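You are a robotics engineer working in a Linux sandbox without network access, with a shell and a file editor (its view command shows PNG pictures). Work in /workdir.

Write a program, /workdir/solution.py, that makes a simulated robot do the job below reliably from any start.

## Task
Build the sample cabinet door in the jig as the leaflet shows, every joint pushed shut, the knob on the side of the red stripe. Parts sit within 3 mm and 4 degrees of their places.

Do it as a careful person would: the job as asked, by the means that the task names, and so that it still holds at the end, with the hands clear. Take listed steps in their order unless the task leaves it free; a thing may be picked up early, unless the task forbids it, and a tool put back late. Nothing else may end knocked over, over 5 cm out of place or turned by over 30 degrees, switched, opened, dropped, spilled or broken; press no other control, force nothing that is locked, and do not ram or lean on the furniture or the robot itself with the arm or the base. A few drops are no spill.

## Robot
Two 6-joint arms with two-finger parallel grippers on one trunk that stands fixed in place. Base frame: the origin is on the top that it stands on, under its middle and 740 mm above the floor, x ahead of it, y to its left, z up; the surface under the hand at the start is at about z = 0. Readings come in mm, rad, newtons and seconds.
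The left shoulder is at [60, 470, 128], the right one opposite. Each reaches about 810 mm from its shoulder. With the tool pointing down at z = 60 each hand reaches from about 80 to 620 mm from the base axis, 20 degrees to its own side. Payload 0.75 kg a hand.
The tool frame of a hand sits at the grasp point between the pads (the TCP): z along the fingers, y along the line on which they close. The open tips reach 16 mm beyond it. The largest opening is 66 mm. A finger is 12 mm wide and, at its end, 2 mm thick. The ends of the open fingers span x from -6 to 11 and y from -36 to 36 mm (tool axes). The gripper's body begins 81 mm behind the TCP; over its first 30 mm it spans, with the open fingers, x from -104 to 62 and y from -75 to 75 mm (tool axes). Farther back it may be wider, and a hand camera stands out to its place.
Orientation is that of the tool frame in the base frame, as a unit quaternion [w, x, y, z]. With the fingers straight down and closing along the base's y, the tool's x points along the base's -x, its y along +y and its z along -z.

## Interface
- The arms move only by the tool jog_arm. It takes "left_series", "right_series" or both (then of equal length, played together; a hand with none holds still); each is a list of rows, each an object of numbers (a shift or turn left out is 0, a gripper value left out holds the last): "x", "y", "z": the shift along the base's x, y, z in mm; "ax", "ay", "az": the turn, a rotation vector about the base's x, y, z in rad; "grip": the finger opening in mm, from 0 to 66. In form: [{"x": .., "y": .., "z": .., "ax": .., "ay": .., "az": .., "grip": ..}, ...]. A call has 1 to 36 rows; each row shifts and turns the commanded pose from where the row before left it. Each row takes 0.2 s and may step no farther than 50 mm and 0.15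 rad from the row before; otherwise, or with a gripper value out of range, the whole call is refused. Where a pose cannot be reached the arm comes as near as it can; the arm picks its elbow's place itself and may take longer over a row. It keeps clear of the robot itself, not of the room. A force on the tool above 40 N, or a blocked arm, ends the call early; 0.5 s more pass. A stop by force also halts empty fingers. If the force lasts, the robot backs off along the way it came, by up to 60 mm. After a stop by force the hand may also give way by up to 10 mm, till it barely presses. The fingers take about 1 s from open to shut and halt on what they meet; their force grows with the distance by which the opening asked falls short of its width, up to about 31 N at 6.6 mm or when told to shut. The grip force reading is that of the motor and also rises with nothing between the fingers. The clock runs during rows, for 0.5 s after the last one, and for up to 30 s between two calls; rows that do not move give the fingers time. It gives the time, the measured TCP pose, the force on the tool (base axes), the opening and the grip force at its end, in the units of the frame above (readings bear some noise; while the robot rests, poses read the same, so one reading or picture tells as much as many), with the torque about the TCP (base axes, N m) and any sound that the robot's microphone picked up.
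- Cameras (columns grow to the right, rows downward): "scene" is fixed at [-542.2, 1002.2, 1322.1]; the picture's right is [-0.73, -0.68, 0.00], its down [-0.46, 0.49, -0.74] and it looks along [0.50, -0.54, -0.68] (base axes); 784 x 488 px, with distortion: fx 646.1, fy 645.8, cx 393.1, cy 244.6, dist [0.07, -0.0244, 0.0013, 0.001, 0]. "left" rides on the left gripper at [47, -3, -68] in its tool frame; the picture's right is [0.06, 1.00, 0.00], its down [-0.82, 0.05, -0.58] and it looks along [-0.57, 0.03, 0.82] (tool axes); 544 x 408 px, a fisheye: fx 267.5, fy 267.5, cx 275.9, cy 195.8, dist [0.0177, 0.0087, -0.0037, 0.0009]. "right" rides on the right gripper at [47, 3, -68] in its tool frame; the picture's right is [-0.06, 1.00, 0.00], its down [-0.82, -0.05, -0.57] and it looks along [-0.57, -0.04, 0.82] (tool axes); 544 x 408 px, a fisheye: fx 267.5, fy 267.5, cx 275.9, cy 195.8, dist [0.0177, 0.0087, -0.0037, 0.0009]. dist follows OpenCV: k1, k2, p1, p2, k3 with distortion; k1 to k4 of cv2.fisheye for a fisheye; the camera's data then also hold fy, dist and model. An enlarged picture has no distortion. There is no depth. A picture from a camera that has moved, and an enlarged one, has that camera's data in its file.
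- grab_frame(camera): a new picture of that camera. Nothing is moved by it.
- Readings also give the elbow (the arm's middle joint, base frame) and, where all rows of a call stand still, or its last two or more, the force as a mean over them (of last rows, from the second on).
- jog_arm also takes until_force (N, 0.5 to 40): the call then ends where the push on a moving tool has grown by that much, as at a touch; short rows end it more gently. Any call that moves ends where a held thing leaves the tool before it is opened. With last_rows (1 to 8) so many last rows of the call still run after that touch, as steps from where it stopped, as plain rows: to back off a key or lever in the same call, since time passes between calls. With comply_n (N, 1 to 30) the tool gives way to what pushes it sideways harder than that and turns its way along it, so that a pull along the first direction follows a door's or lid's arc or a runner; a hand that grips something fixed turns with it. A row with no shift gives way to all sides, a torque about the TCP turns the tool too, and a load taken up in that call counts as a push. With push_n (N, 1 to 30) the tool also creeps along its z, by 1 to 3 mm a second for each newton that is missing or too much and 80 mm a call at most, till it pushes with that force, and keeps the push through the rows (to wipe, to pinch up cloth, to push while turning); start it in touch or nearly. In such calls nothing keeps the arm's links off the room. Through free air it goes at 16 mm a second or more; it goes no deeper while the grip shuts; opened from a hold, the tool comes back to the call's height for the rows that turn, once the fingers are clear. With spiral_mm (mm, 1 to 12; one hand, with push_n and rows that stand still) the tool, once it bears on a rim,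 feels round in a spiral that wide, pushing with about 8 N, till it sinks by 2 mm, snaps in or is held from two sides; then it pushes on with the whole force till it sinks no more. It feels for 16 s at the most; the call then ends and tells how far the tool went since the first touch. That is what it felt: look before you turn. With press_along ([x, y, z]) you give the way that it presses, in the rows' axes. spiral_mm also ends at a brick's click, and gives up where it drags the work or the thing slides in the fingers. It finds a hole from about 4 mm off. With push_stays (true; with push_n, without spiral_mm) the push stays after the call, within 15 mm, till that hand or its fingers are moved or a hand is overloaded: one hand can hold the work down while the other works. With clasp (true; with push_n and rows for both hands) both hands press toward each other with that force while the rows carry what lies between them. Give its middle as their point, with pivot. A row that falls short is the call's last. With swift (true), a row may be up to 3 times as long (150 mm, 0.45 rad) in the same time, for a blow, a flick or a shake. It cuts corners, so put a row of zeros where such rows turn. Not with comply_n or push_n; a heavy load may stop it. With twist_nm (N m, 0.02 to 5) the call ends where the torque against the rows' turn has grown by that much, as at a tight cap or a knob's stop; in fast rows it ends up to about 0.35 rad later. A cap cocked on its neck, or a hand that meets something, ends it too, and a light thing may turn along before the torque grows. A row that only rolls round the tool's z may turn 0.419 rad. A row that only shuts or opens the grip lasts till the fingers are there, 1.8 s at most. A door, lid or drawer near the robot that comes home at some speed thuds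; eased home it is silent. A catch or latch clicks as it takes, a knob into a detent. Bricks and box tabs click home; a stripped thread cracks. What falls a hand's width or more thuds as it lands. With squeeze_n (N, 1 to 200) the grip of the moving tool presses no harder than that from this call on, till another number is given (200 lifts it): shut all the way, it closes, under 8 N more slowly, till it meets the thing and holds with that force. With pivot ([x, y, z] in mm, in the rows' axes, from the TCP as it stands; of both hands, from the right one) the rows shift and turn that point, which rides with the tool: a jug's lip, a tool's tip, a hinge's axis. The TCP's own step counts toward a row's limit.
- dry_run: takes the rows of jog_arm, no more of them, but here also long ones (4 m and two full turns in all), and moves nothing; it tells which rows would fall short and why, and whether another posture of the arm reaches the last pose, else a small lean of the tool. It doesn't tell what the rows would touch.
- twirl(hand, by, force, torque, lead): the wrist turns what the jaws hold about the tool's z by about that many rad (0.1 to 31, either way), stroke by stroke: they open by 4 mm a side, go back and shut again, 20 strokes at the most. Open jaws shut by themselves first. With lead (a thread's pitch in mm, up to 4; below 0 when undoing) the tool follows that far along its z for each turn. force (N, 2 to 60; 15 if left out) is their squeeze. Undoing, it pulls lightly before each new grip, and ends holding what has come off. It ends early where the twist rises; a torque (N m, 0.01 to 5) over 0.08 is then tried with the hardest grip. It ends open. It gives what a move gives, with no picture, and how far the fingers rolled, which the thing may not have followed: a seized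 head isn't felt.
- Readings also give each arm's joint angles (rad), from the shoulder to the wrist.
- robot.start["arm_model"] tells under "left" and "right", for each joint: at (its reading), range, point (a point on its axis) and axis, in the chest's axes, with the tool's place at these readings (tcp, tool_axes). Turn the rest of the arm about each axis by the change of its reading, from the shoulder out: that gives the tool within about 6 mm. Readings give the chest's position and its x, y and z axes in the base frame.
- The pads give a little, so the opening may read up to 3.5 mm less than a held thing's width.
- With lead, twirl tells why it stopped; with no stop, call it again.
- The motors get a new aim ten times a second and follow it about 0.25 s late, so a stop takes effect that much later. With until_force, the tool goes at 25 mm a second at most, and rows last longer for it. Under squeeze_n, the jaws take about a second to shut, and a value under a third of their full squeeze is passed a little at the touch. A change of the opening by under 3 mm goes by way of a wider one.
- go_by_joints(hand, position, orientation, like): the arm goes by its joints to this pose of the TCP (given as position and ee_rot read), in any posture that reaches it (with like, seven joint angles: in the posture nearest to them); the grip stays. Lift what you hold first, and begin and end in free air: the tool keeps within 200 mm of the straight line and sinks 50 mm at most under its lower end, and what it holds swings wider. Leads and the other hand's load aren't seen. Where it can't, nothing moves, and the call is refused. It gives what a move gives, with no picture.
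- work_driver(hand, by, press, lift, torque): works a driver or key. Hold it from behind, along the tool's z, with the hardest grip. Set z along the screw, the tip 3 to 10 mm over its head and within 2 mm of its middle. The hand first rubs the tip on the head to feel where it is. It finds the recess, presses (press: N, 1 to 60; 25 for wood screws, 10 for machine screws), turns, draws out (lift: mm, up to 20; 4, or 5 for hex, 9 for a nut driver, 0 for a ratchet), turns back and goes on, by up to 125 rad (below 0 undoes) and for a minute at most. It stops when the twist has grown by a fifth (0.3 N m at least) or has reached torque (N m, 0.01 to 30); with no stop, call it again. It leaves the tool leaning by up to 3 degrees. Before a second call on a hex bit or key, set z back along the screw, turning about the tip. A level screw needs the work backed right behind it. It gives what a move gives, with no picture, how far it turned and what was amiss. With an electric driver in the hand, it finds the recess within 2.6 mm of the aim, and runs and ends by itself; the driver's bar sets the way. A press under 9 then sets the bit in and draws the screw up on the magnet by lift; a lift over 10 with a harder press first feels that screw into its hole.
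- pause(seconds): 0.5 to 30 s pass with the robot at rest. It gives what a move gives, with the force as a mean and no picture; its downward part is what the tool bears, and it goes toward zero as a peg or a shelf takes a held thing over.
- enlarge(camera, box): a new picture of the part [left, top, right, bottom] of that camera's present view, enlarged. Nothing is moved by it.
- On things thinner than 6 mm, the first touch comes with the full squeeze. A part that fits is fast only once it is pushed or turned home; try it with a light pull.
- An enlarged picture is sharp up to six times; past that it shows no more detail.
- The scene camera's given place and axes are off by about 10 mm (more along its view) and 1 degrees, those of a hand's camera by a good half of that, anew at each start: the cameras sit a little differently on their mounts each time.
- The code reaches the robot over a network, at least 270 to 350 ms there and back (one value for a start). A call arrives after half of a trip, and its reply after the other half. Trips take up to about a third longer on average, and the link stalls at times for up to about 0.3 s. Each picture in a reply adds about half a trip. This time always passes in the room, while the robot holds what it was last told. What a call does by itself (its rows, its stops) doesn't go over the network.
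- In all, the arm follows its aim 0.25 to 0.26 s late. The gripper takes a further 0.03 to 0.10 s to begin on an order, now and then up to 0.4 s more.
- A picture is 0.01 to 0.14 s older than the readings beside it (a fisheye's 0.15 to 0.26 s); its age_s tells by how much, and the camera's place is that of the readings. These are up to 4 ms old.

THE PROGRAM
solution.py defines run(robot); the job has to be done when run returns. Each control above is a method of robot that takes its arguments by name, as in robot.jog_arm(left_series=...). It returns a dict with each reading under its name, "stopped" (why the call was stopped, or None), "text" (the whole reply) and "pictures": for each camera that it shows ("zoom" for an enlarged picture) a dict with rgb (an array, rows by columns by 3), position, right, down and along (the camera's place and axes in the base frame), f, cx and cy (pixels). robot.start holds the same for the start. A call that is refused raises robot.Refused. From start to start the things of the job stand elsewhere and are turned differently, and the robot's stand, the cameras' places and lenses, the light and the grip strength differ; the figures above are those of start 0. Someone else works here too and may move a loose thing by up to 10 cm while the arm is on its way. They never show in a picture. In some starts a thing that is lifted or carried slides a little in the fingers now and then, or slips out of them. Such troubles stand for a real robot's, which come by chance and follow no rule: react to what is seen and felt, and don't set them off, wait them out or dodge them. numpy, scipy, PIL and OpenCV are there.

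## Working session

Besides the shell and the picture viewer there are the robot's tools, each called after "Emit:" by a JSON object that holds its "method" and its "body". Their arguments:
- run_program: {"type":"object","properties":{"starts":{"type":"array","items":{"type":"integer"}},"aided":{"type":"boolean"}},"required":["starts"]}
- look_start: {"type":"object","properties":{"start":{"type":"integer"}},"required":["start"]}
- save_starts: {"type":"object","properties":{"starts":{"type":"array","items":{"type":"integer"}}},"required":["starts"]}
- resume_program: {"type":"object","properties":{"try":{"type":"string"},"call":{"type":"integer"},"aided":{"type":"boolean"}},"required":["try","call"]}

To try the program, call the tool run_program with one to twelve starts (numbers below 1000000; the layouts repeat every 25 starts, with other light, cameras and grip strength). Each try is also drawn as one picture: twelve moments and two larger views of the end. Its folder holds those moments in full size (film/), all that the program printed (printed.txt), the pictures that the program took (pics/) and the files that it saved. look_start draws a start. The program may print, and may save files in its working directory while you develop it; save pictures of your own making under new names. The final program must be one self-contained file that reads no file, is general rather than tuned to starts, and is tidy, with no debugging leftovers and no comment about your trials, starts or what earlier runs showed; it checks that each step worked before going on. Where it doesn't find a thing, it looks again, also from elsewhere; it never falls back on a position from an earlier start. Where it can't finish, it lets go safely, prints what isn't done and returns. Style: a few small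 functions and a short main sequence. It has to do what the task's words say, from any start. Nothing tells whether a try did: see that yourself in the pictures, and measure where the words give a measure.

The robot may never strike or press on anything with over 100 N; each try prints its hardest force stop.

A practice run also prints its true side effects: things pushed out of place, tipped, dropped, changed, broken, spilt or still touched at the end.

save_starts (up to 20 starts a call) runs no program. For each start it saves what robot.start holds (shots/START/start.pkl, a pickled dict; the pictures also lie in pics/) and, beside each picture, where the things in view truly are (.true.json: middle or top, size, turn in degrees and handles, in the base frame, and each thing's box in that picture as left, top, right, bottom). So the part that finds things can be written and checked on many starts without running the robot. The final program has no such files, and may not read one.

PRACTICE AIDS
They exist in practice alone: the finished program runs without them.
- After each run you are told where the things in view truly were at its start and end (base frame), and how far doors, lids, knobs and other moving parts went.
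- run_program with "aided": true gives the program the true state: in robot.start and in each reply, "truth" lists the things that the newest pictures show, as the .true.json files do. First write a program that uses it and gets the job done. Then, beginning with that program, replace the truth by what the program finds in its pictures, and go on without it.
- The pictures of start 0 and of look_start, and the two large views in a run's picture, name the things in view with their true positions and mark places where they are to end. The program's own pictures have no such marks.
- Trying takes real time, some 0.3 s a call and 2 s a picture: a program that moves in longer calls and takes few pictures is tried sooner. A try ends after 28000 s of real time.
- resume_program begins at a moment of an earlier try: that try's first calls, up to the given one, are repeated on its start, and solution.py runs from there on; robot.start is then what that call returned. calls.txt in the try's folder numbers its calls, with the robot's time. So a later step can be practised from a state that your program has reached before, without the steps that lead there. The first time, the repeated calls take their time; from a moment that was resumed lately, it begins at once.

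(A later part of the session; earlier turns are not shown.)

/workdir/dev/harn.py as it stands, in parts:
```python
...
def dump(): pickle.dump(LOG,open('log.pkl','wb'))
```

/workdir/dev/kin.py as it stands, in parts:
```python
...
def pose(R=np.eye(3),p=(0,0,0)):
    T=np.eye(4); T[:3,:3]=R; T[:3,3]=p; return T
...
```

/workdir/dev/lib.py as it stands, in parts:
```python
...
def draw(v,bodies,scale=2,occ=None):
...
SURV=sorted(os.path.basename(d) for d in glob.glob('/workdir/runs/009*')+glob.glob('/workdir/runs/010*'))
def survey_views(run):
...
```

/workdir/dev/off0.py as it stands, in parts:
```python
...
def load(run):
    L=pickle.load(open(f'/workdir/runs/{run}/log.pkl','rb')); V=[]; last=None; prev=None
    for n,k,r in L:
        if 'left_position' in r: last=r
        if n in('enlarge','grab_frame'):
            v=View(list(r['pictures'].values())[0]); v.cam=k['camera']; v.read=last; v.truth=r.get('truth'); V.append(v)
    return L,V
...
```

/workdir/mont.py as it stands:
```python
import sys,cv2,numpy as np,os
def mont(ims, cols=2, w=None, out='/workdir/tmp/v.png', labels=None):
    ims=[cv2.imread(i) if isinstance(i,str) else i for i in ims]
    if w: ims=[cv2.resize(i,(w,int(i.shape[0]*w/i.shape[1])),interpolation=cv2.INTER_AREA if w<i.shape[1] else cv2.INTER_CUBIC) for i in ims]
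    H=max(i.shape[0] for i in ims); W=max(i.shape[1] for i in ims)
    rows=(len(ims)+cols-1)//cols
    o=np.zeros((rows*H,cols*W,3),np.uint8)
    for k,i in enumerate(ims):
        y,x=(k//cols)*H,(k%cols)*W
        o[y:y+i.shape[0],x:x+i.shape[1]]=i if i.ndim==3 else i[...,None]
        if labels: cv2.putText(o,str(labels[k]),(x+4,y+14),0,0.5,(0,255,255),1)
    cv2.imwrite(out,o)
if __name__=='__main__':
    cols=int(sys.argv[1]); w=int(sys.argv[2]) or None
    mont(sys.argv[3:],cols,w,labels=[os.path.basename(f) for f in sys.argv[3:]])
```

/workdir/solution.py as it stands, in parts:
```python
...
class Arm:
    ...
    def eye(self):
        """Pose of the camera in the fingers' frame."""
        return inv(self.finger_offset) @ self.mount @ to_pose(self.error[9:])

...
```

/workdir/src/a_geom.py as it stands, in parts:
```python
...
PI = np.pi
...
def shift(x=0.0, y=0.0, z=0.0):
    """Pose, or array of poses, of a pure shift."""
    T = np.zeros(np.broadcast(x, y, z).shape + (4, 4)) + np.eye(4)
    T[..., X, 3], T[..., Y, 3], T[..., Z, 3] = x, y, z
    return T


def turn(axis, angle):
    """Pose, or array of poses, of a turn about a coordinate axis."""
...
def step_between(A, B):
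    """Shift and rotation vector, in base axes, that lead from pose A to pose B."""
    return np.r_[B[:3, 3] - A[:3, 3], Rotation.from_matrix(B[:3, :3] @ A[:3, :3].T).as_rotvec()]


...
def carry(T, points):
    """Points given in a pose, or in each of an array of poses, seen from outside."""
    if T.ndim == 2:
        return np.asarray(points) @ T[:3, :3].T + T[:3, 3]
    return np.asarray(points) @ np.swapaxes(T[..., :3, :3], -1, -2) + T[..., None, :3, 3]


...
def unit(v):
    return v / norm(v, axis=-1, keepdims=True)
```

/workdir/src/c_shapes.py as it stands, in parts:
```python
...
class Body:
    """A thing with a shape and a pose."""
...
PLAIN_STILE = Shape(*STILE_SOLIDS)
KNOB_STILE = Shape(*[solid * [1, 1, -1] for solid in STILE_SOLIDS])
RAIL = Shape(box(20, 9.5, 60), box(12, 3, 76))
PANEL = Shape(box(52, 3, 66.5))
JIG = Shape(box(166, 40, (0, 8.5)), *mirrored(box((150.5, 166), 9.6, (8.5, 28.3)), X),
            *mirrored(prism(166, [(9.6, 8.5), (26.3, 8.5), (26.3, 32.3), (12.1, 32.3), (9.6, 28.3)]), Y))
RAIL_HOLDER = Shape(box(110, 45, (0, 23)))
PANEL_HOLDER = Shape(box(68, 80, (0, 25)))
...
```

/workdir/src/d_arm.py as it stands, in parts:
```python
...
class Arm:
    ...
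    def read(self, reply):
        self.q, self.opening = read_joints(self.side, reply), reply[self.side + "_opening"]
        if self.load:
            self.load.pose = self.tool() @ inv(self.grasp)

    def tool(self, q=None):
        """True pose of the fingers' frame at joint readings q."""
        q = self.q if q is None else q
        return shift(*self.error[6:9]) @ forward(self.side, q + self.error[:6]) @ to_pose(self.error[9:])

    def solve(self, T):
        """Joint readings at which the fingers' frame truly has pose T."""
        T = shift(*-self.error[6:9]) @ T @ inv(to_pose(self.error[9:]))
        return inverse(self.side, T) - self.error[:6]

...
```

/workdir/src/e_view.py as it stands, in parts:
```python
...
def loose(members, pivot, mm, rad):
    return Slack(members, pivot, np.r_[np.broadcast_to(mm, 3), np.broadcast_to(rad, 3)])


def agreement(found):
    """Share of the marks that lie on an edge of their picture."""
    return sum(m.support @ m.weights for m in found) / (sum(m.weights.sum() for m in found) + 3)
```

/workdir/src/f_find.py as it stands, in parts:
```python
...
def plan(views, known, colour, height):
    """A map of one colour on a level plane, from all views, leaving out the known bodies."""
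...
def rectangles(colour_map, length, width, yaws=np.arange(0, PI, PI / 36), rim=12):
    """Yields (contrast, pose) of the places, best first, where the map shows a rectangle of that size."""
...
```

```bash
cd /workdir && cat dev/p5.py && ls runs && cat shots/2/*.json 2>/dev/null | head -5; ls shots/2 shots/2/pics; python3 -c "
import json,glob
for f in glob.glob('shots/2/pics/*scene*true.json'):
    d=json.load(open(f)); print(json.dumps(d)[:3000])
"
```

```text
class Cell:
    def __init__(s, robot):
        s.robot=robot; s.arms=[Arm(robot,h) for h in SIDES]
        s.bodies=[ROOM, Body('unknown', Shape(box((0,700),(-1000,700),(0,140)), prism(400,[(0,0),(-200,0),(-200,290),(-150,290)])@turn(Z,PI/2)[:3,:3].T+[470,0,0]), np.eye(4))]
    def other(s,arm): return s.arms[arm is s.arms[0]]
    def clearance(s,arm,q):
        b=arm.balls(q)
        return np.minimum(gap_to_solids(b,np.vstack([o.planes for o in s.bodies])),gap_to_balls(b,s.other(arm).balls()))
    def route(s,arm,goal):
        need=min(25,*(s.clearance(arm,np.array([arm.q,goal]))-2))
        for scale in np.linspace(0,1,200):
            vias=[] if scale==0 else list(np.clip(np.array([arm.q,goal])+scale*RANDOM.normal([0,-.5,0,0,0,0],.6,(2,6)),JOINT_LOW,JOINT_HIGH))
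            w=[arm.q]+vias+[goal]
            if s.clearance(arm,np.vstack([np.linspace(a,b,2+int(abs(b-a).max()/.06)) for a,b in zip(w,w[1:])])).min()>need: return w[1:]
def view_q(arm,target,dist,az,el,roll):
    T=shift(*target)@turn(Z,az)@turn(Y,PI/2-el)@shift(z=dist)@turn(X,PI)@turn(Z,roll)@turn(X,-0.36)
    return arm.solve(T@inv(arm.eye()))
SURVEY={'left':[(310,40,100,60,450,1.5),(310,60,160,60,400,-1.3),(310,60,50,60,400,0),(450,200,150,70,420,2.5),(450,480,170,70,420,0),(220,560,0,80,400,-2.5),(100,230,30,75,400,-1),(130,50,60,70,420,0.5)],
'right':[(310,20,-100,60,450,-1.5),(310,0,-150,60,400,1.3),(310,0,-60,60,400,0),(430,-150,-150,70,420,-2.5),(330,-330,180,70,400,0),(150,-150,-45,70,420,2.5)]}
def run(robot):
    robot=Rec(robot); c=Cell(robot); np.set_printoptions(precision=1,suppress=True,linewidth=200); out=open('out.txt','w')
    def go(a,q):
        w=c.route(a,q)
        if w is None: print('no route',a.side,q); return False
        st=a.sweep(w); print(a.side,len(w),st,(a.q-q)*1000,file=out)
        if st: print(st)
        return True
    try:
        for a in c.arms: go(a,np.array([-.3*SIDES[a.side],-.6,1.7,0,1.5,0]))
        for a in c.arms:
            for i,(x,y,a0,e0,d0,r0) in enumerate(SURVEY[a.side]):
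                az,el,d,roll=grid(np.radians(a0+np.arange(-30,31,10)),np.radians(e0+np.arange(-10,11,5)),d0+np.arange(-60,1,20),np.radians(np.arange(0,360,15)))
                q=view_q(a,(x,y,20),d,az,el,roll); ok=(joint_margin(q)>0.05)&(c.clearance(a,q)>25)
                cost=abs(az-np.radians(a0))+2*abs(el-np.radians(e0))+(d0-d)/100+abs(q[:,5]-r0)*.5+~ok*100; k=cost.argmin()
                if not ok[k] or not go(a,q[k]): print('skip',a.side,i); continue
                a.settle(q[k]); print('  again',(a.q-q[k])*1000,file=out)
                if i==0:
                    robot.enlarge(camera=a.side,box=[130,40,420,330]); a.grip(20); robot.enlarge(camera=a.side,box=[130,40,420,330]); a.grip(66)
                robot.enlarge(camera=a.side,box=[95,0,455,360])
                if i<3: robot.enlarge(camera=a.side,box=[160,0,390,230])
                if i==2:
                    for n in range(8):
                        t=q[k]+RANDOM.normal(0,.004,6); rows=[1,3][n%2]
                        for m in range(3):
                            aim=t+np.clip(a.aim-a.q+30*(t-a.q),a.sag-JOINT_PLAY,a.sag+JOINT_PLAY); q0=a.q
                            st=row_steps(forward(a.side,np.array([a.aim,aim])))[0][0]/rows
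                            a.jog([dict(zip(ROW_KEYS,map(float,st)))]*rows); a.aim=aim; a.sag=np.clip(a.sag,aim-a.q-JOINT_PLAY,aim-a.q+JOINT_PLAY)
                            print('fine',a.side,rows,m,*np.r_[t-q0,a.q-t,aim-a.q].round(4)*1000,file=out)
            go(a,np.array([-.3*SIDES[a.side],-.6,1.7,0,1.5,0]))
    finally: dump()
003_start10
004_start2
005_start2
006_start2
006_start27
007_start2
008_start25
009_start50
009_start51
009_start52
009_start53
009_start54
009_start55
009_start56
009_start57
009_start58
009_start59
009_start60
009_start61
010_start62
010_start63
010_start64
010_start66
010_start68
010_start69
010_start70
010_start71
010_start72
010_start73
010_start74
shots/2:
pics
start.pkl

shots/2/pics:
000_left.json
000_left.png
000_left.true.json
000_right.json
000_right.png
000_right.true.json
000_scene.json
000_scene.png
000_scene.true.json
{"time_s": 0.0, "things": [{"name": "plain stile", "centre": [393.0, -56.0, 20.0], "size": [300.0, 19.0, 40.0], "yaw": -84.0, "tilt": 0, "foot_top_z": [0.0, 40.0], "box": [476, 215, 618, 340]}, {"name": "knob stile", "centre": [113.0, -8.0, 20.0], "size": [300.0, 38.0, 40.0], "yaw": 101.0, "tilt": 0, "foot_top_z": [0.0, 40.0], "box": [311, 260, 455, 395]}, {"name": "end rail", "centre": [144.0, 330.0, 10.0], "size": [40.0, 19.0, 152.0], "yaw": 132.0, "tilt": 90, "foot_top_z": [0.0, 19.0], "box": [283, 179, 329, 229]}, {"name": "end rail", "centre": [411.0, 166.0, 10.0], "size": [40.0, 19.0, 152.0], "yaw": -116.0, "tilt": 90, "foot_top_z": [0.0, 19.0], "box": [431, 191, 513, 216]}, {"name": "middle rail", "centre": [456.0, -64.0, 10.0], "size": [40.0, 19.0, 152.0], "yaw": 177.0, "tilt": 90, "foot_top_z": [0.0, 19.0], "box": [541, 237, 596, 291]}, {"name": "door panel", "centre": [145.0, -302.0, 72.0], "size": [104.0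, 6.0, 133.0], "yaw": -90.0, "tilt": 2, "foot_top_z": [5.0, 138.0], "box": [499, 374, 577, 494]}, {"name": "door panel", "centre": [235.0, -303.0, 72.0], "size": [104.0, 6.0, 133.0], "yaw": -90.0, "tilt": 2, "foot_top_z": [5.0, 138.0], "box": [553, 343, 623, 455]}, {"name": "rail holder", "centre": [325.0, 270.0, 12.0], "size": [90.0, 220.0, 23.0], "yaw": -90.0, "tilt": 0, "foot_top_z": [0.0, 23.0], "box": [343, 158, 464, 224]}, {"name": "panel holder", "centre": [192.0, -303.0, 13.0], "size": [136.0, 160.0, 25.0], "yaw": -90.0, "tilt": 0, "foot_top_z": [0.0, 25.0], "box": [470, 384, 606, 494]}, {"name": "door leaflet", "centre": [614.0, -20.0, 133.0], "size": [420.0, 193.0, 265.0], "yaw": -90.0, "tilt": 0, "foot_top_z": [0.0, 265.0], "box": [508, 35, 798, 275]}]}
```

View /workdir/start0/pics/000_scene.png

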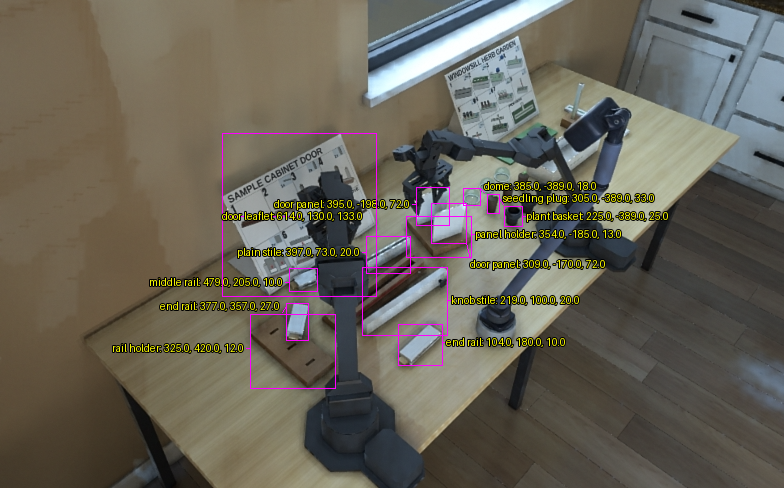

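```bash
cd /workdir && ls runs/009_start52/pics/*.png | head -40 && python3 mont.py 4 460 $(ls runs/009_start52/pics/*zoom.png | sed -n '3,14p')
```

```text
runs/009_start52/pics/000_left.png
runs/009_start52/pics/000_right.png
runs/009_start52/pics/000_scene.png
runs/009_start52/pics/007_zoom.png
runs/009_start52/pics/009_zoom.png
runs/009_start52/pics/011_zoom.png
runs/009_start52/pics/012_zoom.png
runs/009_start52/pics/017_zoom.png
runs/009_start52/pics/018_zoom.png
runs/009_start52/pics/022_zoom.png
runs/009_start52/pics/023_zoom.png
runs/009_start52/pics/072_zoom.png
runs/009_start52/pics/076_zoom.png
runs/009_start52/pics/080_zoom.png
runs/009_start52/pics/084_zoom.png
runs/009_start52/pics/088_zoom.png
runs/009_start52/pics/093_zoom.png
runs/009_start52/pics/095_zoom.png
runs/009_start52/pics/097_zoom.png
runs/009_start52/pics/098_zoom.png
runs/009_start52/pics/102_zoom.png
runs/009_start52/pics/103_zoom.png
runs/009_start52/pics/106_zoom.png
runs/009_start52/pics/107_zoom.png
runs/009_start52/pics/153_zoom.png
runs/009_start52/pics/156_zoom.png
runs/009_start52/pics/160_zoom.png
```

View /workdir/tmp/v.png

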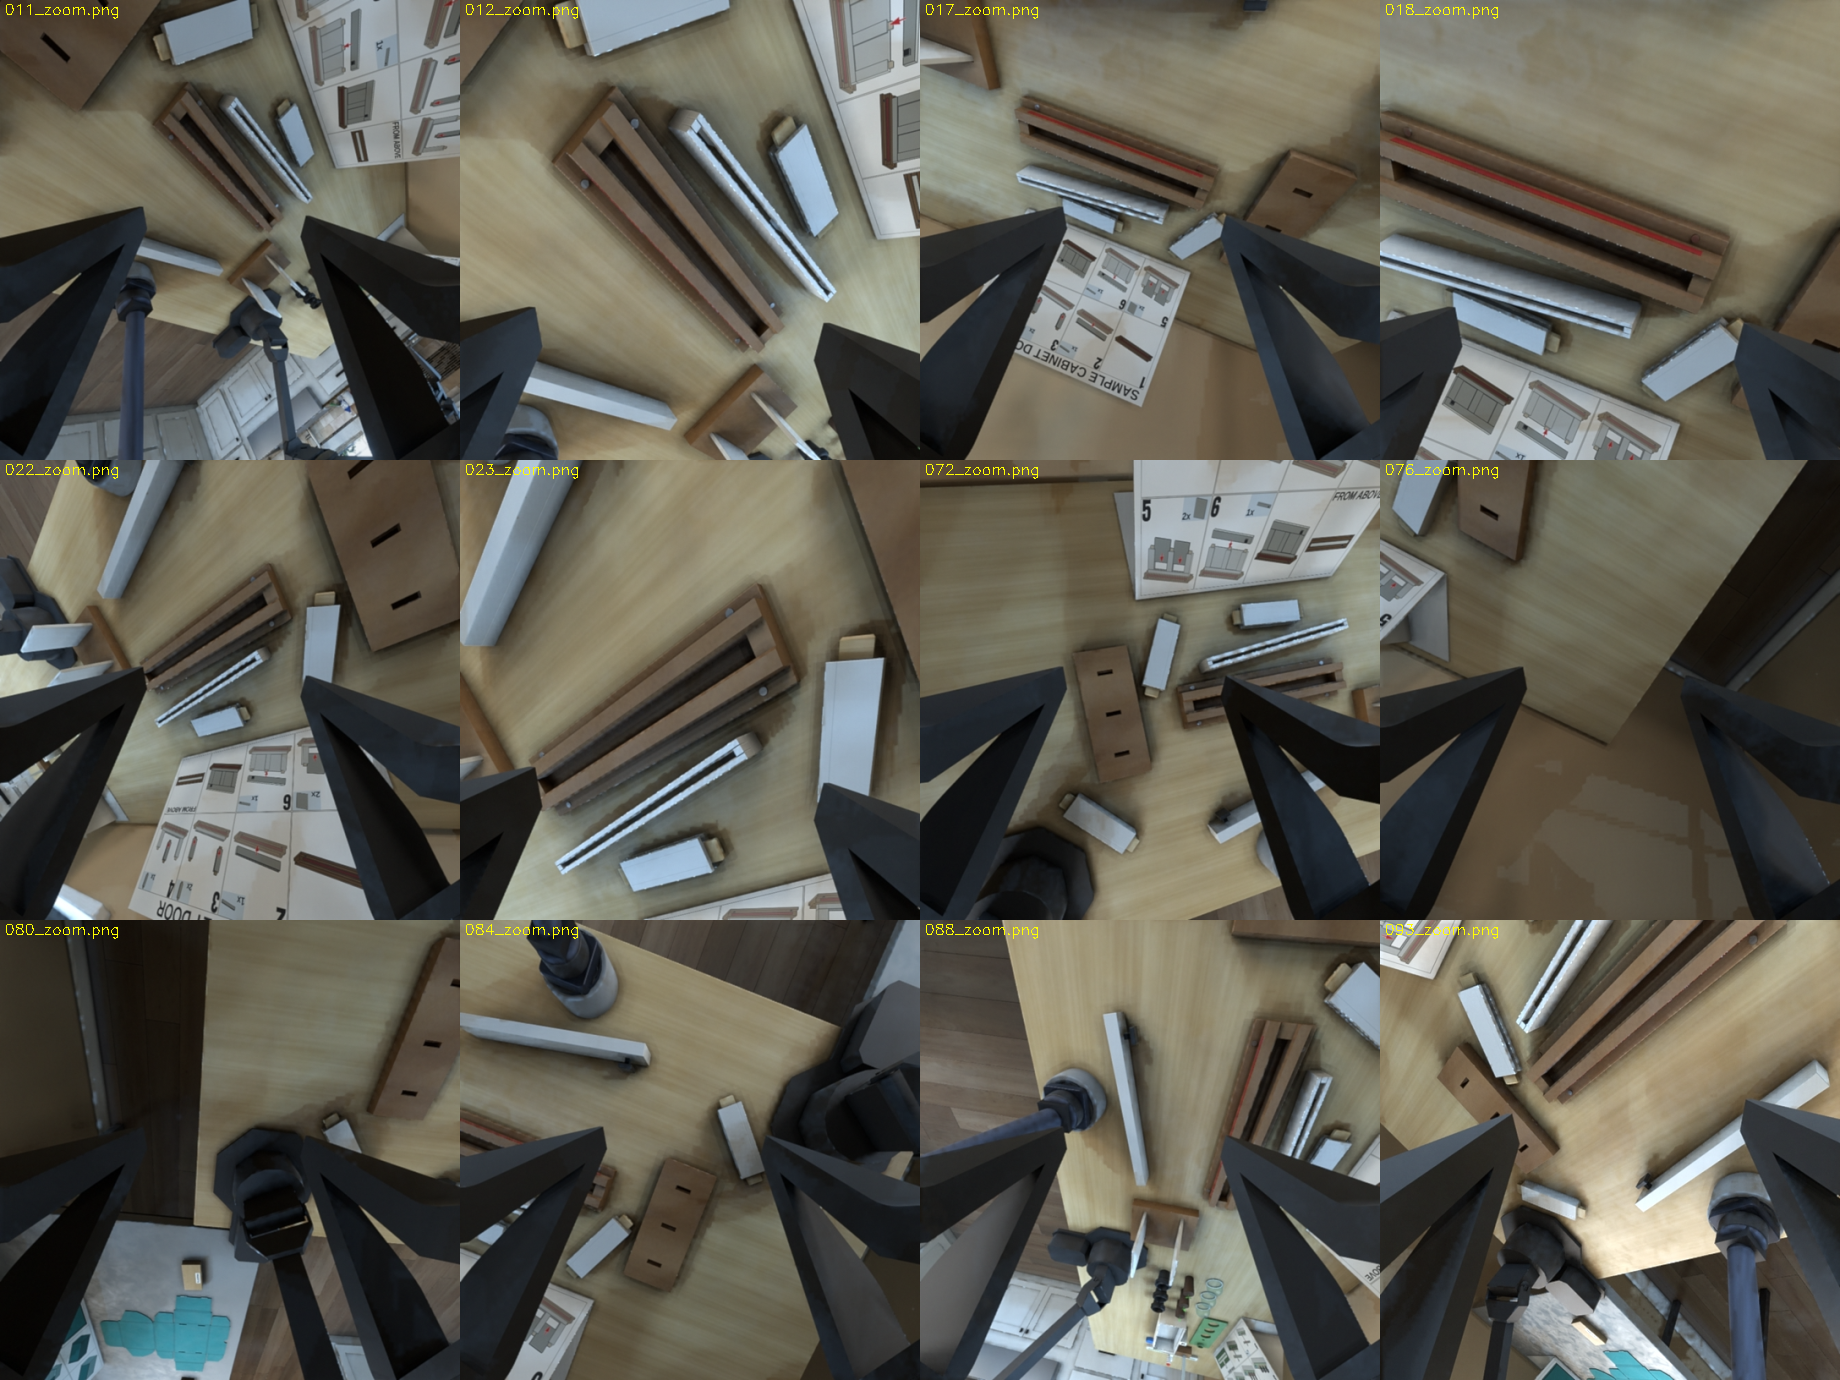

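```bash
cd /workdir && cat > tmp/t11.py <<'EOF'
exec(open('/workdir/dev/lib.py').read())
print(cv2.__version__)
sift=cv2.SIFT_create(1200,contrastThreshold=0.01)
def feats(v):
    g=(v.image.mean(2)); g=np.uint8(np.clip(g/np.percentile(g,99)*255,0,255))
    k,d=sift.detectAndCompute(g,cv2.erode(np.uint8(v.free),np.ones((9,9))))
    r=unit(np.c_[(np.array([p.pt for p in k])-v.middle)/v.f,np.ones(len(k))])
    return r,np.sqrt(d/d.sum(1,keepdims=True))
for run in SURV[int(sys.argv[1])::int(sys.argv[2])]:
    t=time.time(); arms,V,T=survey_views(run); A=list(arms.values())
    V=[v for v in V if v.wide]
    F=[feats(v) for v in V]; M=[]
    for i,j in itertools.combinations(range(len(V)),2):
        s=F[i][1]@F[j][1].T; o=np.argsort(-s,1)[:,:2]; d=np.sqrt(2.0001-2*np.take_along_axis(s,o,1))
        for k in np.flatnonzero((d[:,0]<.8*d[:,1])&(s.argmax(0)[o[:,0]]==np.arange(len(o)))): M.append((i,j,*F[i][0][k],*F[j][0][o[k,0]]))
    M=np.array(M); I,J=M[:,:2].T.astype(int)
    def res(x):
        for a,p in zip(A,x.reshape(2,15)): a.error=p*ARM_SIGMA
        P=np.concatenate([a.tool(np.array([v.q for v in V if v.arm is a]))@a.eye for a in A])
        a=np.einsum('nij,nj->ni',P[I,:3,:3],M[:,2:5]); b=np.einsum('nij,nj->ni',P[J,:3,:3],M[:,5:]); t=unit(P[J,:3,3]-P[I,:3,3])
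        ta,tb=np.cross(t,a),np.cross(t,b)
        return (ta*b).sum(1)/np.sqrt((ta*ta+tb*tb).sum(1))
    x=np.zeros(30)
    for sc in (.05,.025,.012,.006,.003,.002):
        for it in range(4):
            r=res(x); Jm=np.array([res(x+1e-3*e)-r for e in np.eye(30)]).T*1e3; w=1/(1+(r/sc)**2)**2/sc**2/3
            x=x-np.linalg.solve(Jm.T@(Jm*w[:,None])+np.eye(30),Jm.T@(w*r)+x)
    r=res(x); g=abs(r)<.004; side=np.array([v.arm.side=='right' for v in V]).astype(int); kind=side[I]+side[J]
    print(run[-2:],len(M),g.sum(),np.bincount(kind[g],minlength=3),round(np.median(abs(r[g]))*1e3,2),*[np.r_[np.degrees(a.error[:6]),a.error[6:9]].round(1) for a in A],round(time.time()-t,1))
    pickle.dump(x,open(f'tmp/x_{run}.pkl','wb'))
EOF
python3 tmp/t11.py 0 1
```

```text
4.12.0
50 4036 1860 [509 765 586] 0.61 [ 1.3 -0.3  0.5 -2.4  1.   0.   1.3 -0.3  2.6] [ 1.2 -0.  -0.2 -2.4 -1.6  1.8 -1.3  0.3 -2.6] 2.0
51 3908 1878 [529 725 624] 0.65 [-0.6 -0.2 -0.2  2.2  0.5  1.  -0.3 -1.8 -1.6] [ 0.  -0.3  0.3  0.3 -0.1 -2.4  0.3  1.8  1.6] 1.9
52 4024 1897 [476 847 574] 0.65 [-0.5  0.1 -0.3 -0.3 -1.7 -6.4 -1.   0.1 -0.9] [-1.5 -0.2  0.2  2.2  1.5 -1.7  1.  -0.1  0.9] 1.9
53 4273 2167 [547 793 827] 0.7 [ 0.2 -0.3 -0.3 -1.1 -1.  -2.6  0.3 -0.9 -0.4] [ 0.4 -0.2  0.2 -2.2 -1.1  1.8 -0.3  0.9  0.4] 2.0
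54 4358 2055 [499 676 880] 0.85 [ 0.5  0.6 -0.2 -0.9  2.5  0.7  0.4  2.9  0.2] [ 0.3  0.1  0.3  0.3  0.2 -0.5 -0.4 -2.9 -0.2] 2.0
55 4014 1894 [455 791 648] 0.64 [-0.1  0.2 -0.8  0.3 -1.3 -0.6  0.5 -2.2 -1.5] [ 1.   0.4 -0.1 -3.9 -1.8  1.2 -0.5  2.2  1.5] 1.8
56 3132 1392 [467 551 374] 0.62 [ 0.4  0.1 -0.2 -1.3  0.9  0.8  0.5 -0.8  0.3] [ 0.6  0.1 -0.2 -2.2  0.9 -0.7 -0.5  0.8 -0.3] 1.7
57 3399 1628 [485 660 483] 0.83 [ 1.2 -0.2  0.  -1.7  0.5  0.3  1.6  1.7  0.3] [ 1.9  0.7 -0.8 -3.7 -2.8  2.5 -1.6 -1.7 -0.3] 1.7
58 3781 1777 [400 629 748] 0.79 [0.3 0.5 0.1 0.3 1.  2.1 0.3 0.3 1.1] [ 0.3  0.2 -0.2 -0.7 -0.1 -3.4 -0.3 -0.3 -1.1] 1.9
59 4014 1971 [462 821 688] 0.56 [ 0.2  0.2 -0.2 -0.6 -0.3 -0.7  0.1 -0.9  0.3] [-0.1  0.1 -0.4 -0.2  0.2  1.6 -0.1  0.9 -0.3] 1.9
60 3468 1733 [719 566 448] 0.81 [ 1.1  0.2  0.1 -2.7  0.8  2.3  0.   2.7  1.6] [-1.1 -0.3  0.2  4.  -0.5 -0.9 -0.  -2.7 -1.6] 1.7
61 4189 2012 [488 793 731] 0.68 [-0.1 -0.7 -0.3  1.5  1.3  1.1  0.3 -2.  -1.2] [ 0.7 -0.6  0.3 -1.  -0.9  1.7 -0.3  2.   1.2] 2.0
62 4497 2293 [578 909 806] 0.62 [ 0.8 -0.3  0.2 -0.8  2.6  0.2  0.9  0.8  0.4] [ 0.9 -0.1 -0.2 -1.3  0.5  2.3 -0.9 -0.8 -0.4] 1.9
63 3784 1726 [529 651 546] 0.69 [ 0.  -0.7 -0.1 -1.9 -0.6  0.9 -0.4  1.6 -1.7] [-0.7 -0.5  0.6  1.2  1.  -0.3  0.4 -1.6  1.7] 2.0
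64 3322 1391 [522 493 376] 0.79 [-1.8  0.2  0.1  5.2  0.6 -2.9 -1.3  0.9 -1.4] [-0.8  0.4 -0.3  2.5  1.7  0.3  1.3 -0.9  1.4] 1.8
66 4136 2132 [473 760 899] 0.69 [-0.5  0.   0.   3.7  1.3 -0.7  0.6 -1.6  1.3] [ 1.7 -0.1 -0.6 -3.7 -1.6 -0.9 -0.6  1.6 -1.3] 2.1
68 3720 1668 [441 587 640] 0.69 [ 0.2  0.4 -0.2 -1.2 -0.7 -0.8  0.4 -0.  -0.3] [ 0.6  0.3  0.3 -2.7 -0.2 -0.1 -0.4  0.   0.3] 1.9
69 3826 1802 [412 792 598] 0.65 [ 0.2  0.3 -0.3 -0.1 -2.2 -4.9  0.1  0.4 -0.3] [ 0.1  0.2 -0.4 -0.1 -2.2  4.1 -0.1 -0.4  0.3] 1.9
70 3780 1722 [388 539 795] 0.74 [ 0.6 -0.2  0.1 -3.9 -1.7 -3.2  0.9  1.3 -0. ] [ 1.2 -0.1  0.3 -5.5  0.1 -1.7 -0.9 -1.3  0. ] 1.9
71 3472 1516 [462 587 467] 0.62 [ 0.3  0.3  0.1  0.6  0.8  0.5  0.8 -1.3  0.4] [ 1.2  0.2 -0.  -2.  -2.8 -3.  -0.8  1.3 -0.4] 1.8
72 4226 1997 [579 809 609] 0.59 [-0.9  0.3  0.3  2.7  0.1  1.1 -0.8 -0.7 -0.4] [-0.5  0.2  0.1  1.8  0.9 -0.6  0.8  0.7  0.4] 1.9
73 3456 1436 [485 466 485] 0.84 [ 0.2 -0.4 -0.2  0.2  0.5 -3.3  0.7 -0.8 -0.3] [ 1.2 -0.3 -0.2 -2.4 -1.1 -3.  -0.7  0.8  0.3] 1.9
74 3785 1816 [399 618 799] 0.61 [-0.2  0.2  0.1 -1.1 -1.4 -2.4 -0.2  0.7  0.2] [-0.1  0.1 -0.  -0.7  0.4  1.3  0.2 -0.7 -0.2] 2.1
```

```bash
cd /workdir && cat >> tmp/t11.py <<'EOF'
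    P=np.concatenate([a.tool(np.array([v.q for v in V if v.arm is a]))@a.eye for a in A])
    a=np.einsum('nij,nj->ni',P[I,:3,:3],M[:,2:5]); b=np.einsum('nij,nj->ni',P[J,:3,:3],M[:,5:]); t=P[J,:3,3]-P[I,:3,3]; n=np.cross(a,b)
    p=P[I,:3,3]+a*((np.cross(t,b)*n).sum(1)/(n*n).sum(1))[:,None]; k=g&(norm(n,axis=1)>.25)
    print(np.histogram(p[k,2],np.arange(-14,46,2))[0]); k&=abs(p[:,2])<7; c=np.linalg.lstsq(np.c_[p[k,:2]-[300,0],np.ones(k.sum())],p[k,2],rcond=None)[0]; print(c*[1e3,1e3,1])
EOF
python3 tmp/t11.py 0 3
```

```text
4.12.0
50 4036 1860 [509 765 586] 0.61 [ 1.3 -0.3  0.5 -2.4  1.   0.   1.3 -0.3  2.6] [ 1.2 -0.  -0.2 -2.4 -1.6  1.8 -1.3  0.3 -2.6] 2.2
[ 0  1  1  4  7  7  4 11  3 15 13 10 14 21 12 10 11 15 22 13 29 17 14 10  9 32 14 28 34]
[0.57 2.54 1.01]
53 4273 2167 [547 793 827] 0.7 [ 0.2 -0.3 -0.3 -1.1 -1.  -2.6  0.3 -0.9 -0.4] [ 0.4 -0.2  0.2 -2.2 -1.1  1.8 -0.3  0.9  0.4] 2.2
[ 1  0  1  4  5  6  8  8  7  4 10 11 16 25 22 33 22 11 18 38 23 14 14 11  7 20 25 16 36]
[-0.08  3.69 -0.08]
56 3132 1392 [467 551 374] 0.62 [ 0.4  0.1 -0.2 -1.3  0.9  0.8  0.5 -0.8  0.3] [ 0.6  0.1 -0.2 -2.2  0.9 -0.7 -0.5  0.8 -0.3] 1.8
[ 1  3  7  2  7  5 10 13  9  7  7 11 15  6 14 14 13  9 28 18 17 18 16  8 15 11 22 41  4]
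[-5.86  2.87  0.29]
59 4014 1971 [462 821 688] 0.56 [ 0.2  0.2 -0.2 -0.6 -0.3 -0.7  0.1 -0.9  0.3] [-0.1  0.1 -0.4 -0.2  0.2  1.6 -0.1  0.9 -0.3] 2.0
[ 2  3  3  2  5  5  8 12 14 10 11 14  8  8 10 16 15 17  8 26 12 16  7  9 33 14 18 34 13]
[-5.4   1.25  1.43]
62 4497 2293 [578 909 806] 0.62 [ 0.8 -0.3  0.2 -0.8  2.6  0.2  0.9  0.8  0.4] [ 0.9 -0.1 -0.2 -1.3  0.5  2.3 -0.9 -0.8 -0.4] 2.2
[ 1  2  0  0  1  5  1  5 11  7  3  9  7  9 12  9  8 13 12 23 23 17 15  4  7 29 15 46 31]
[1.17 3.24 1.59]
66 4136 2132 [473 760 899] 0.69 [-0.5  0.   0.   3.7  1.3 -0.7  0.6 -1.6  1.3] [ 1.7 -0.1 -0.6 -3.7 -1.6 -0.9 -0.6  1.6 -1.3] 2.2
[ 1  1  0  1  2  2  4  5 13 11 13 21 18 15 17 21 20 26 20 31 38 30 30 27 20  3 23 21 13]
[-0.68 -3.2   3.31]
70 3780 1722 [388 539 795] 0.74 [ 0.6 -0.2  0.1 -3.9 -1.7 -3.2  0.9  1.3 -0. ] [ 1.2 -0.1  0.3 -5.5  0.1 -1.7 -0.9 -1.3  0. ] 2.1
[ 1  4  1  3  9 14  6  6 10 13 13  6 11 19 12 26 25 21 19 10 14 18 14 10 28 15  9 17  9]
[3.11 2.44 0.49]
73 3456 1436 [485 466 485] 0.84 [ 0.2 -0.4 -0.2  0.2  0.5 -3.3  0.7 -0.8 -0.3] [ 1.2 -0.3 -0.2 -2.4 -1.1 -3.  -0.7  0.8  0.3] 2.1
[ 1  0  2  4  0  1  3 10 15 10 13 13 12 24 33 34 17 30 30 31 29 27 24  7  7  9 18 19 10]
[ 3.17 -0.36  2.73]
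```

```bash
cd /workdir && cat >> dev/lib.py <<'EOF'
def truth_bodies(T):
    B=[]
    for x in T:
        n=x['name']; P=shift(*x['centre'])@turn(Z,np.radians(x['yaw']))
        if n=='plain stile': B.append(Body(n,PLAIN_STILE,P))
        if n=='knob stile': B.append(Body(n,KNOB_STILE,P@shift(y=9.5)))
        if n.endswith('rail') and x['tilt']==90 and x['centre'][2]<12: P[2,3]=9.5; B.append(Body(n,RAIL,P@turn(X,PI/2)))
        if n=='rail holder': P[2,3]=0; B.append(Body(n,RAIL_HOLDER,P@turn(Z,PI/2)))
        if n=='panel holder': P[2,3]=0; B.append(Body(n,PANEL_HOLDER,P))
        if n=='door panel': B.append(Body(n,PANEL,P))
    return B
EOF
cat > tmp/t12.py <<'EOF'
exec(open('/workdir/dev/lib.py').read())
ims=[]
YAW=PI/2+np.arange(-.2,.21,.04)
for run in SURV[int(sys.argv[1])::int(sys.argv[2])]:
    t=time.time(); arms,V,T=survey_views(run); A=list(arms.values()); x=pickle.load(open(f'tmp/x_{run}.pkl','rb'))
    for a,p in zip(A,x.reshape(2,15)): a.error=p*ARM_SIGMA
    for v in V: v.pose=v.arm.tool(v.q)@v.arm.eye
    B=truth_bodies(T); B0=[b.pose for b in B]
    c,P=next(rectangles(plan([v for v in V if v.wide],[],BROWN,20),332,70,YAW)); jig=Body('jig',JIG,P)
    W=[b for b in B if 'stile' in b.name or 'rail' in b.name]; P0=V[0].pose; O=shift(310,0,0)
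    fo,sc=fit([(v,b) for v in V for b in W],[loose(V,O,[4,4,4],[.004,.004,.01])],B+[jig],attempts=1)
    print(run[-2:],'global',(step_between(O,V[0].pose@inv(P0)@O)*[1,1,1,1e3,1e3,1e3]).round(1),round(agreement(fo),2),end=' ')
    fo,sc=fit([(v,jig) for v in V],[loose([jig],jig.pose,[4,4,0],[0,0,.02])],B+[jig],attempts=1)
    print('jig',jig.pose[:2,3].round(1),round(np.degrees(np.arctan2(jig.pose[1,0],jig.pose[0,0])),2),round(agreement(fo),2))
    for b in W: fit([(v,b) for v in V],[loose([b],shift(*b.pose[:3,3]),[1,1,0],[0,0,.01])],B+[jig],attempts=1)
    o=[]
    for v in V:
        P0=v.pose; fo,sc=fit([(v,b) for b in W+[jig]],[loose([v],v.pose,1,.004)],B+[jig],attempts=1)
        if fo:
            p=np.vstack([m.points for m in fo]); o.append(np.sqrt(((carry(v.pose@inv(P0),p)-p)**2).sum(1).mean()))
        v.pose=P0
    print('   ',np.round(o,1),round(time.time()-t))
    if run[-2:] in sys.argv[3:]: ims+=[draw(v,B+[jig],1) for v in V if not v.wide]
if ims: mont(ims[:12],3,544)
EOF
python3 tmp/t12.py 0 3 53
```

```text
50 global [ -0.8   0.1  -0.4  -2.1   3.2 -10.1] 0.67 jig [310.3 130.9] 89.91 0.59
    [0.8 0.9 0.5 1.1 1.2 1.1 0.8 0.7 1.9 0.5 1.  1.1 1.1 1.2 1.2 0.5 0.7 0.4 0.6 0.9] 5
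53 global [-4.2  3.3 -1.6 -0.1  2.6  7.1] 0.65 jig [310.4 -19. ] 90.17 0.57
    [1.2 1.2 1.2 0.8 0.6 0.5 1.  0.3 2.3 1.  0.7 1.5 1.1 0.5 0.6 1.  0.9 0.9 0.4 1. ] 6
56 global [ 1.6  1.2 -0.2  2.9 -0.1 -0.1] 0.69 jig [309.6 128.5] 89.92 0.63
    [0.7 0.4 0.6 0.9 0.7 0.7 0.8 0.8 1.5 0.6 0.7 1.  1.1 1.2 0.3 0.7 0.7 0.8 0.7 0.9] 4
59 global [-2.1  0.6  0.2  4.2 -0.6  1.3] 0.68 jig [310.2  30.3] 90.02 0.57
    [0.7 0.6 0.9 0.9 1.1 0.6 1.2 0.3 1.  1.  0.4 1.6 1.6 0.8 0.9 0.5 0.7 0.7 0.8 0.7] 5
62 global [ 6.2 -0.9 -1.4 -0.8  1.1 -6.2] 0.64 jig [310.7 128.7] 90.02 0.54
    [1.5 1.1 1.1 1.  0.5 0.8 0.9 0.4 0.9 0.7 0.1 0.9 0.7 0.8 0.8 1.1 0.7 0.8 0.4 0.4] 4
66 global [ -2.7  -2.2  -2.2  -1.4   6.  -11.8] 0.66 jig [310.  32.] 90.0 0.57
    [0.5 1.2 0.9 0.6 1.8 2.  0.6 1.2 1.4 1.4 0.9 0.7 0.7 1.3 1.2 1.1 0.8 0.9 0.6 0.7] 6
70 global [-1.7  7.1 -0.2  0.6 -0.5 10.5] 0.64 jig [309.9 -68.3] 90.02 0.59
    [2.  1.9 1.6 0.5 0.9 0.4 1.6 0.7 0.7 1.1 0.9 0.5 0.5 0.9 0.7 1.8 0.7 0.3 1.6 2.8] 5
73 global [-1.2 -0.3 -2.9 -1.7  0.3 -5.4] 0.67 jig [309.8 -67.8] 89.99 0.59
    [0.6 0.9 1.8 1.2 0.7 0.8 0.5 0.8 2.1 2.1 2.1 0.8 1.2 0.4 0.6 0.8 0.8 0.7 1.6 0.2] 6
```

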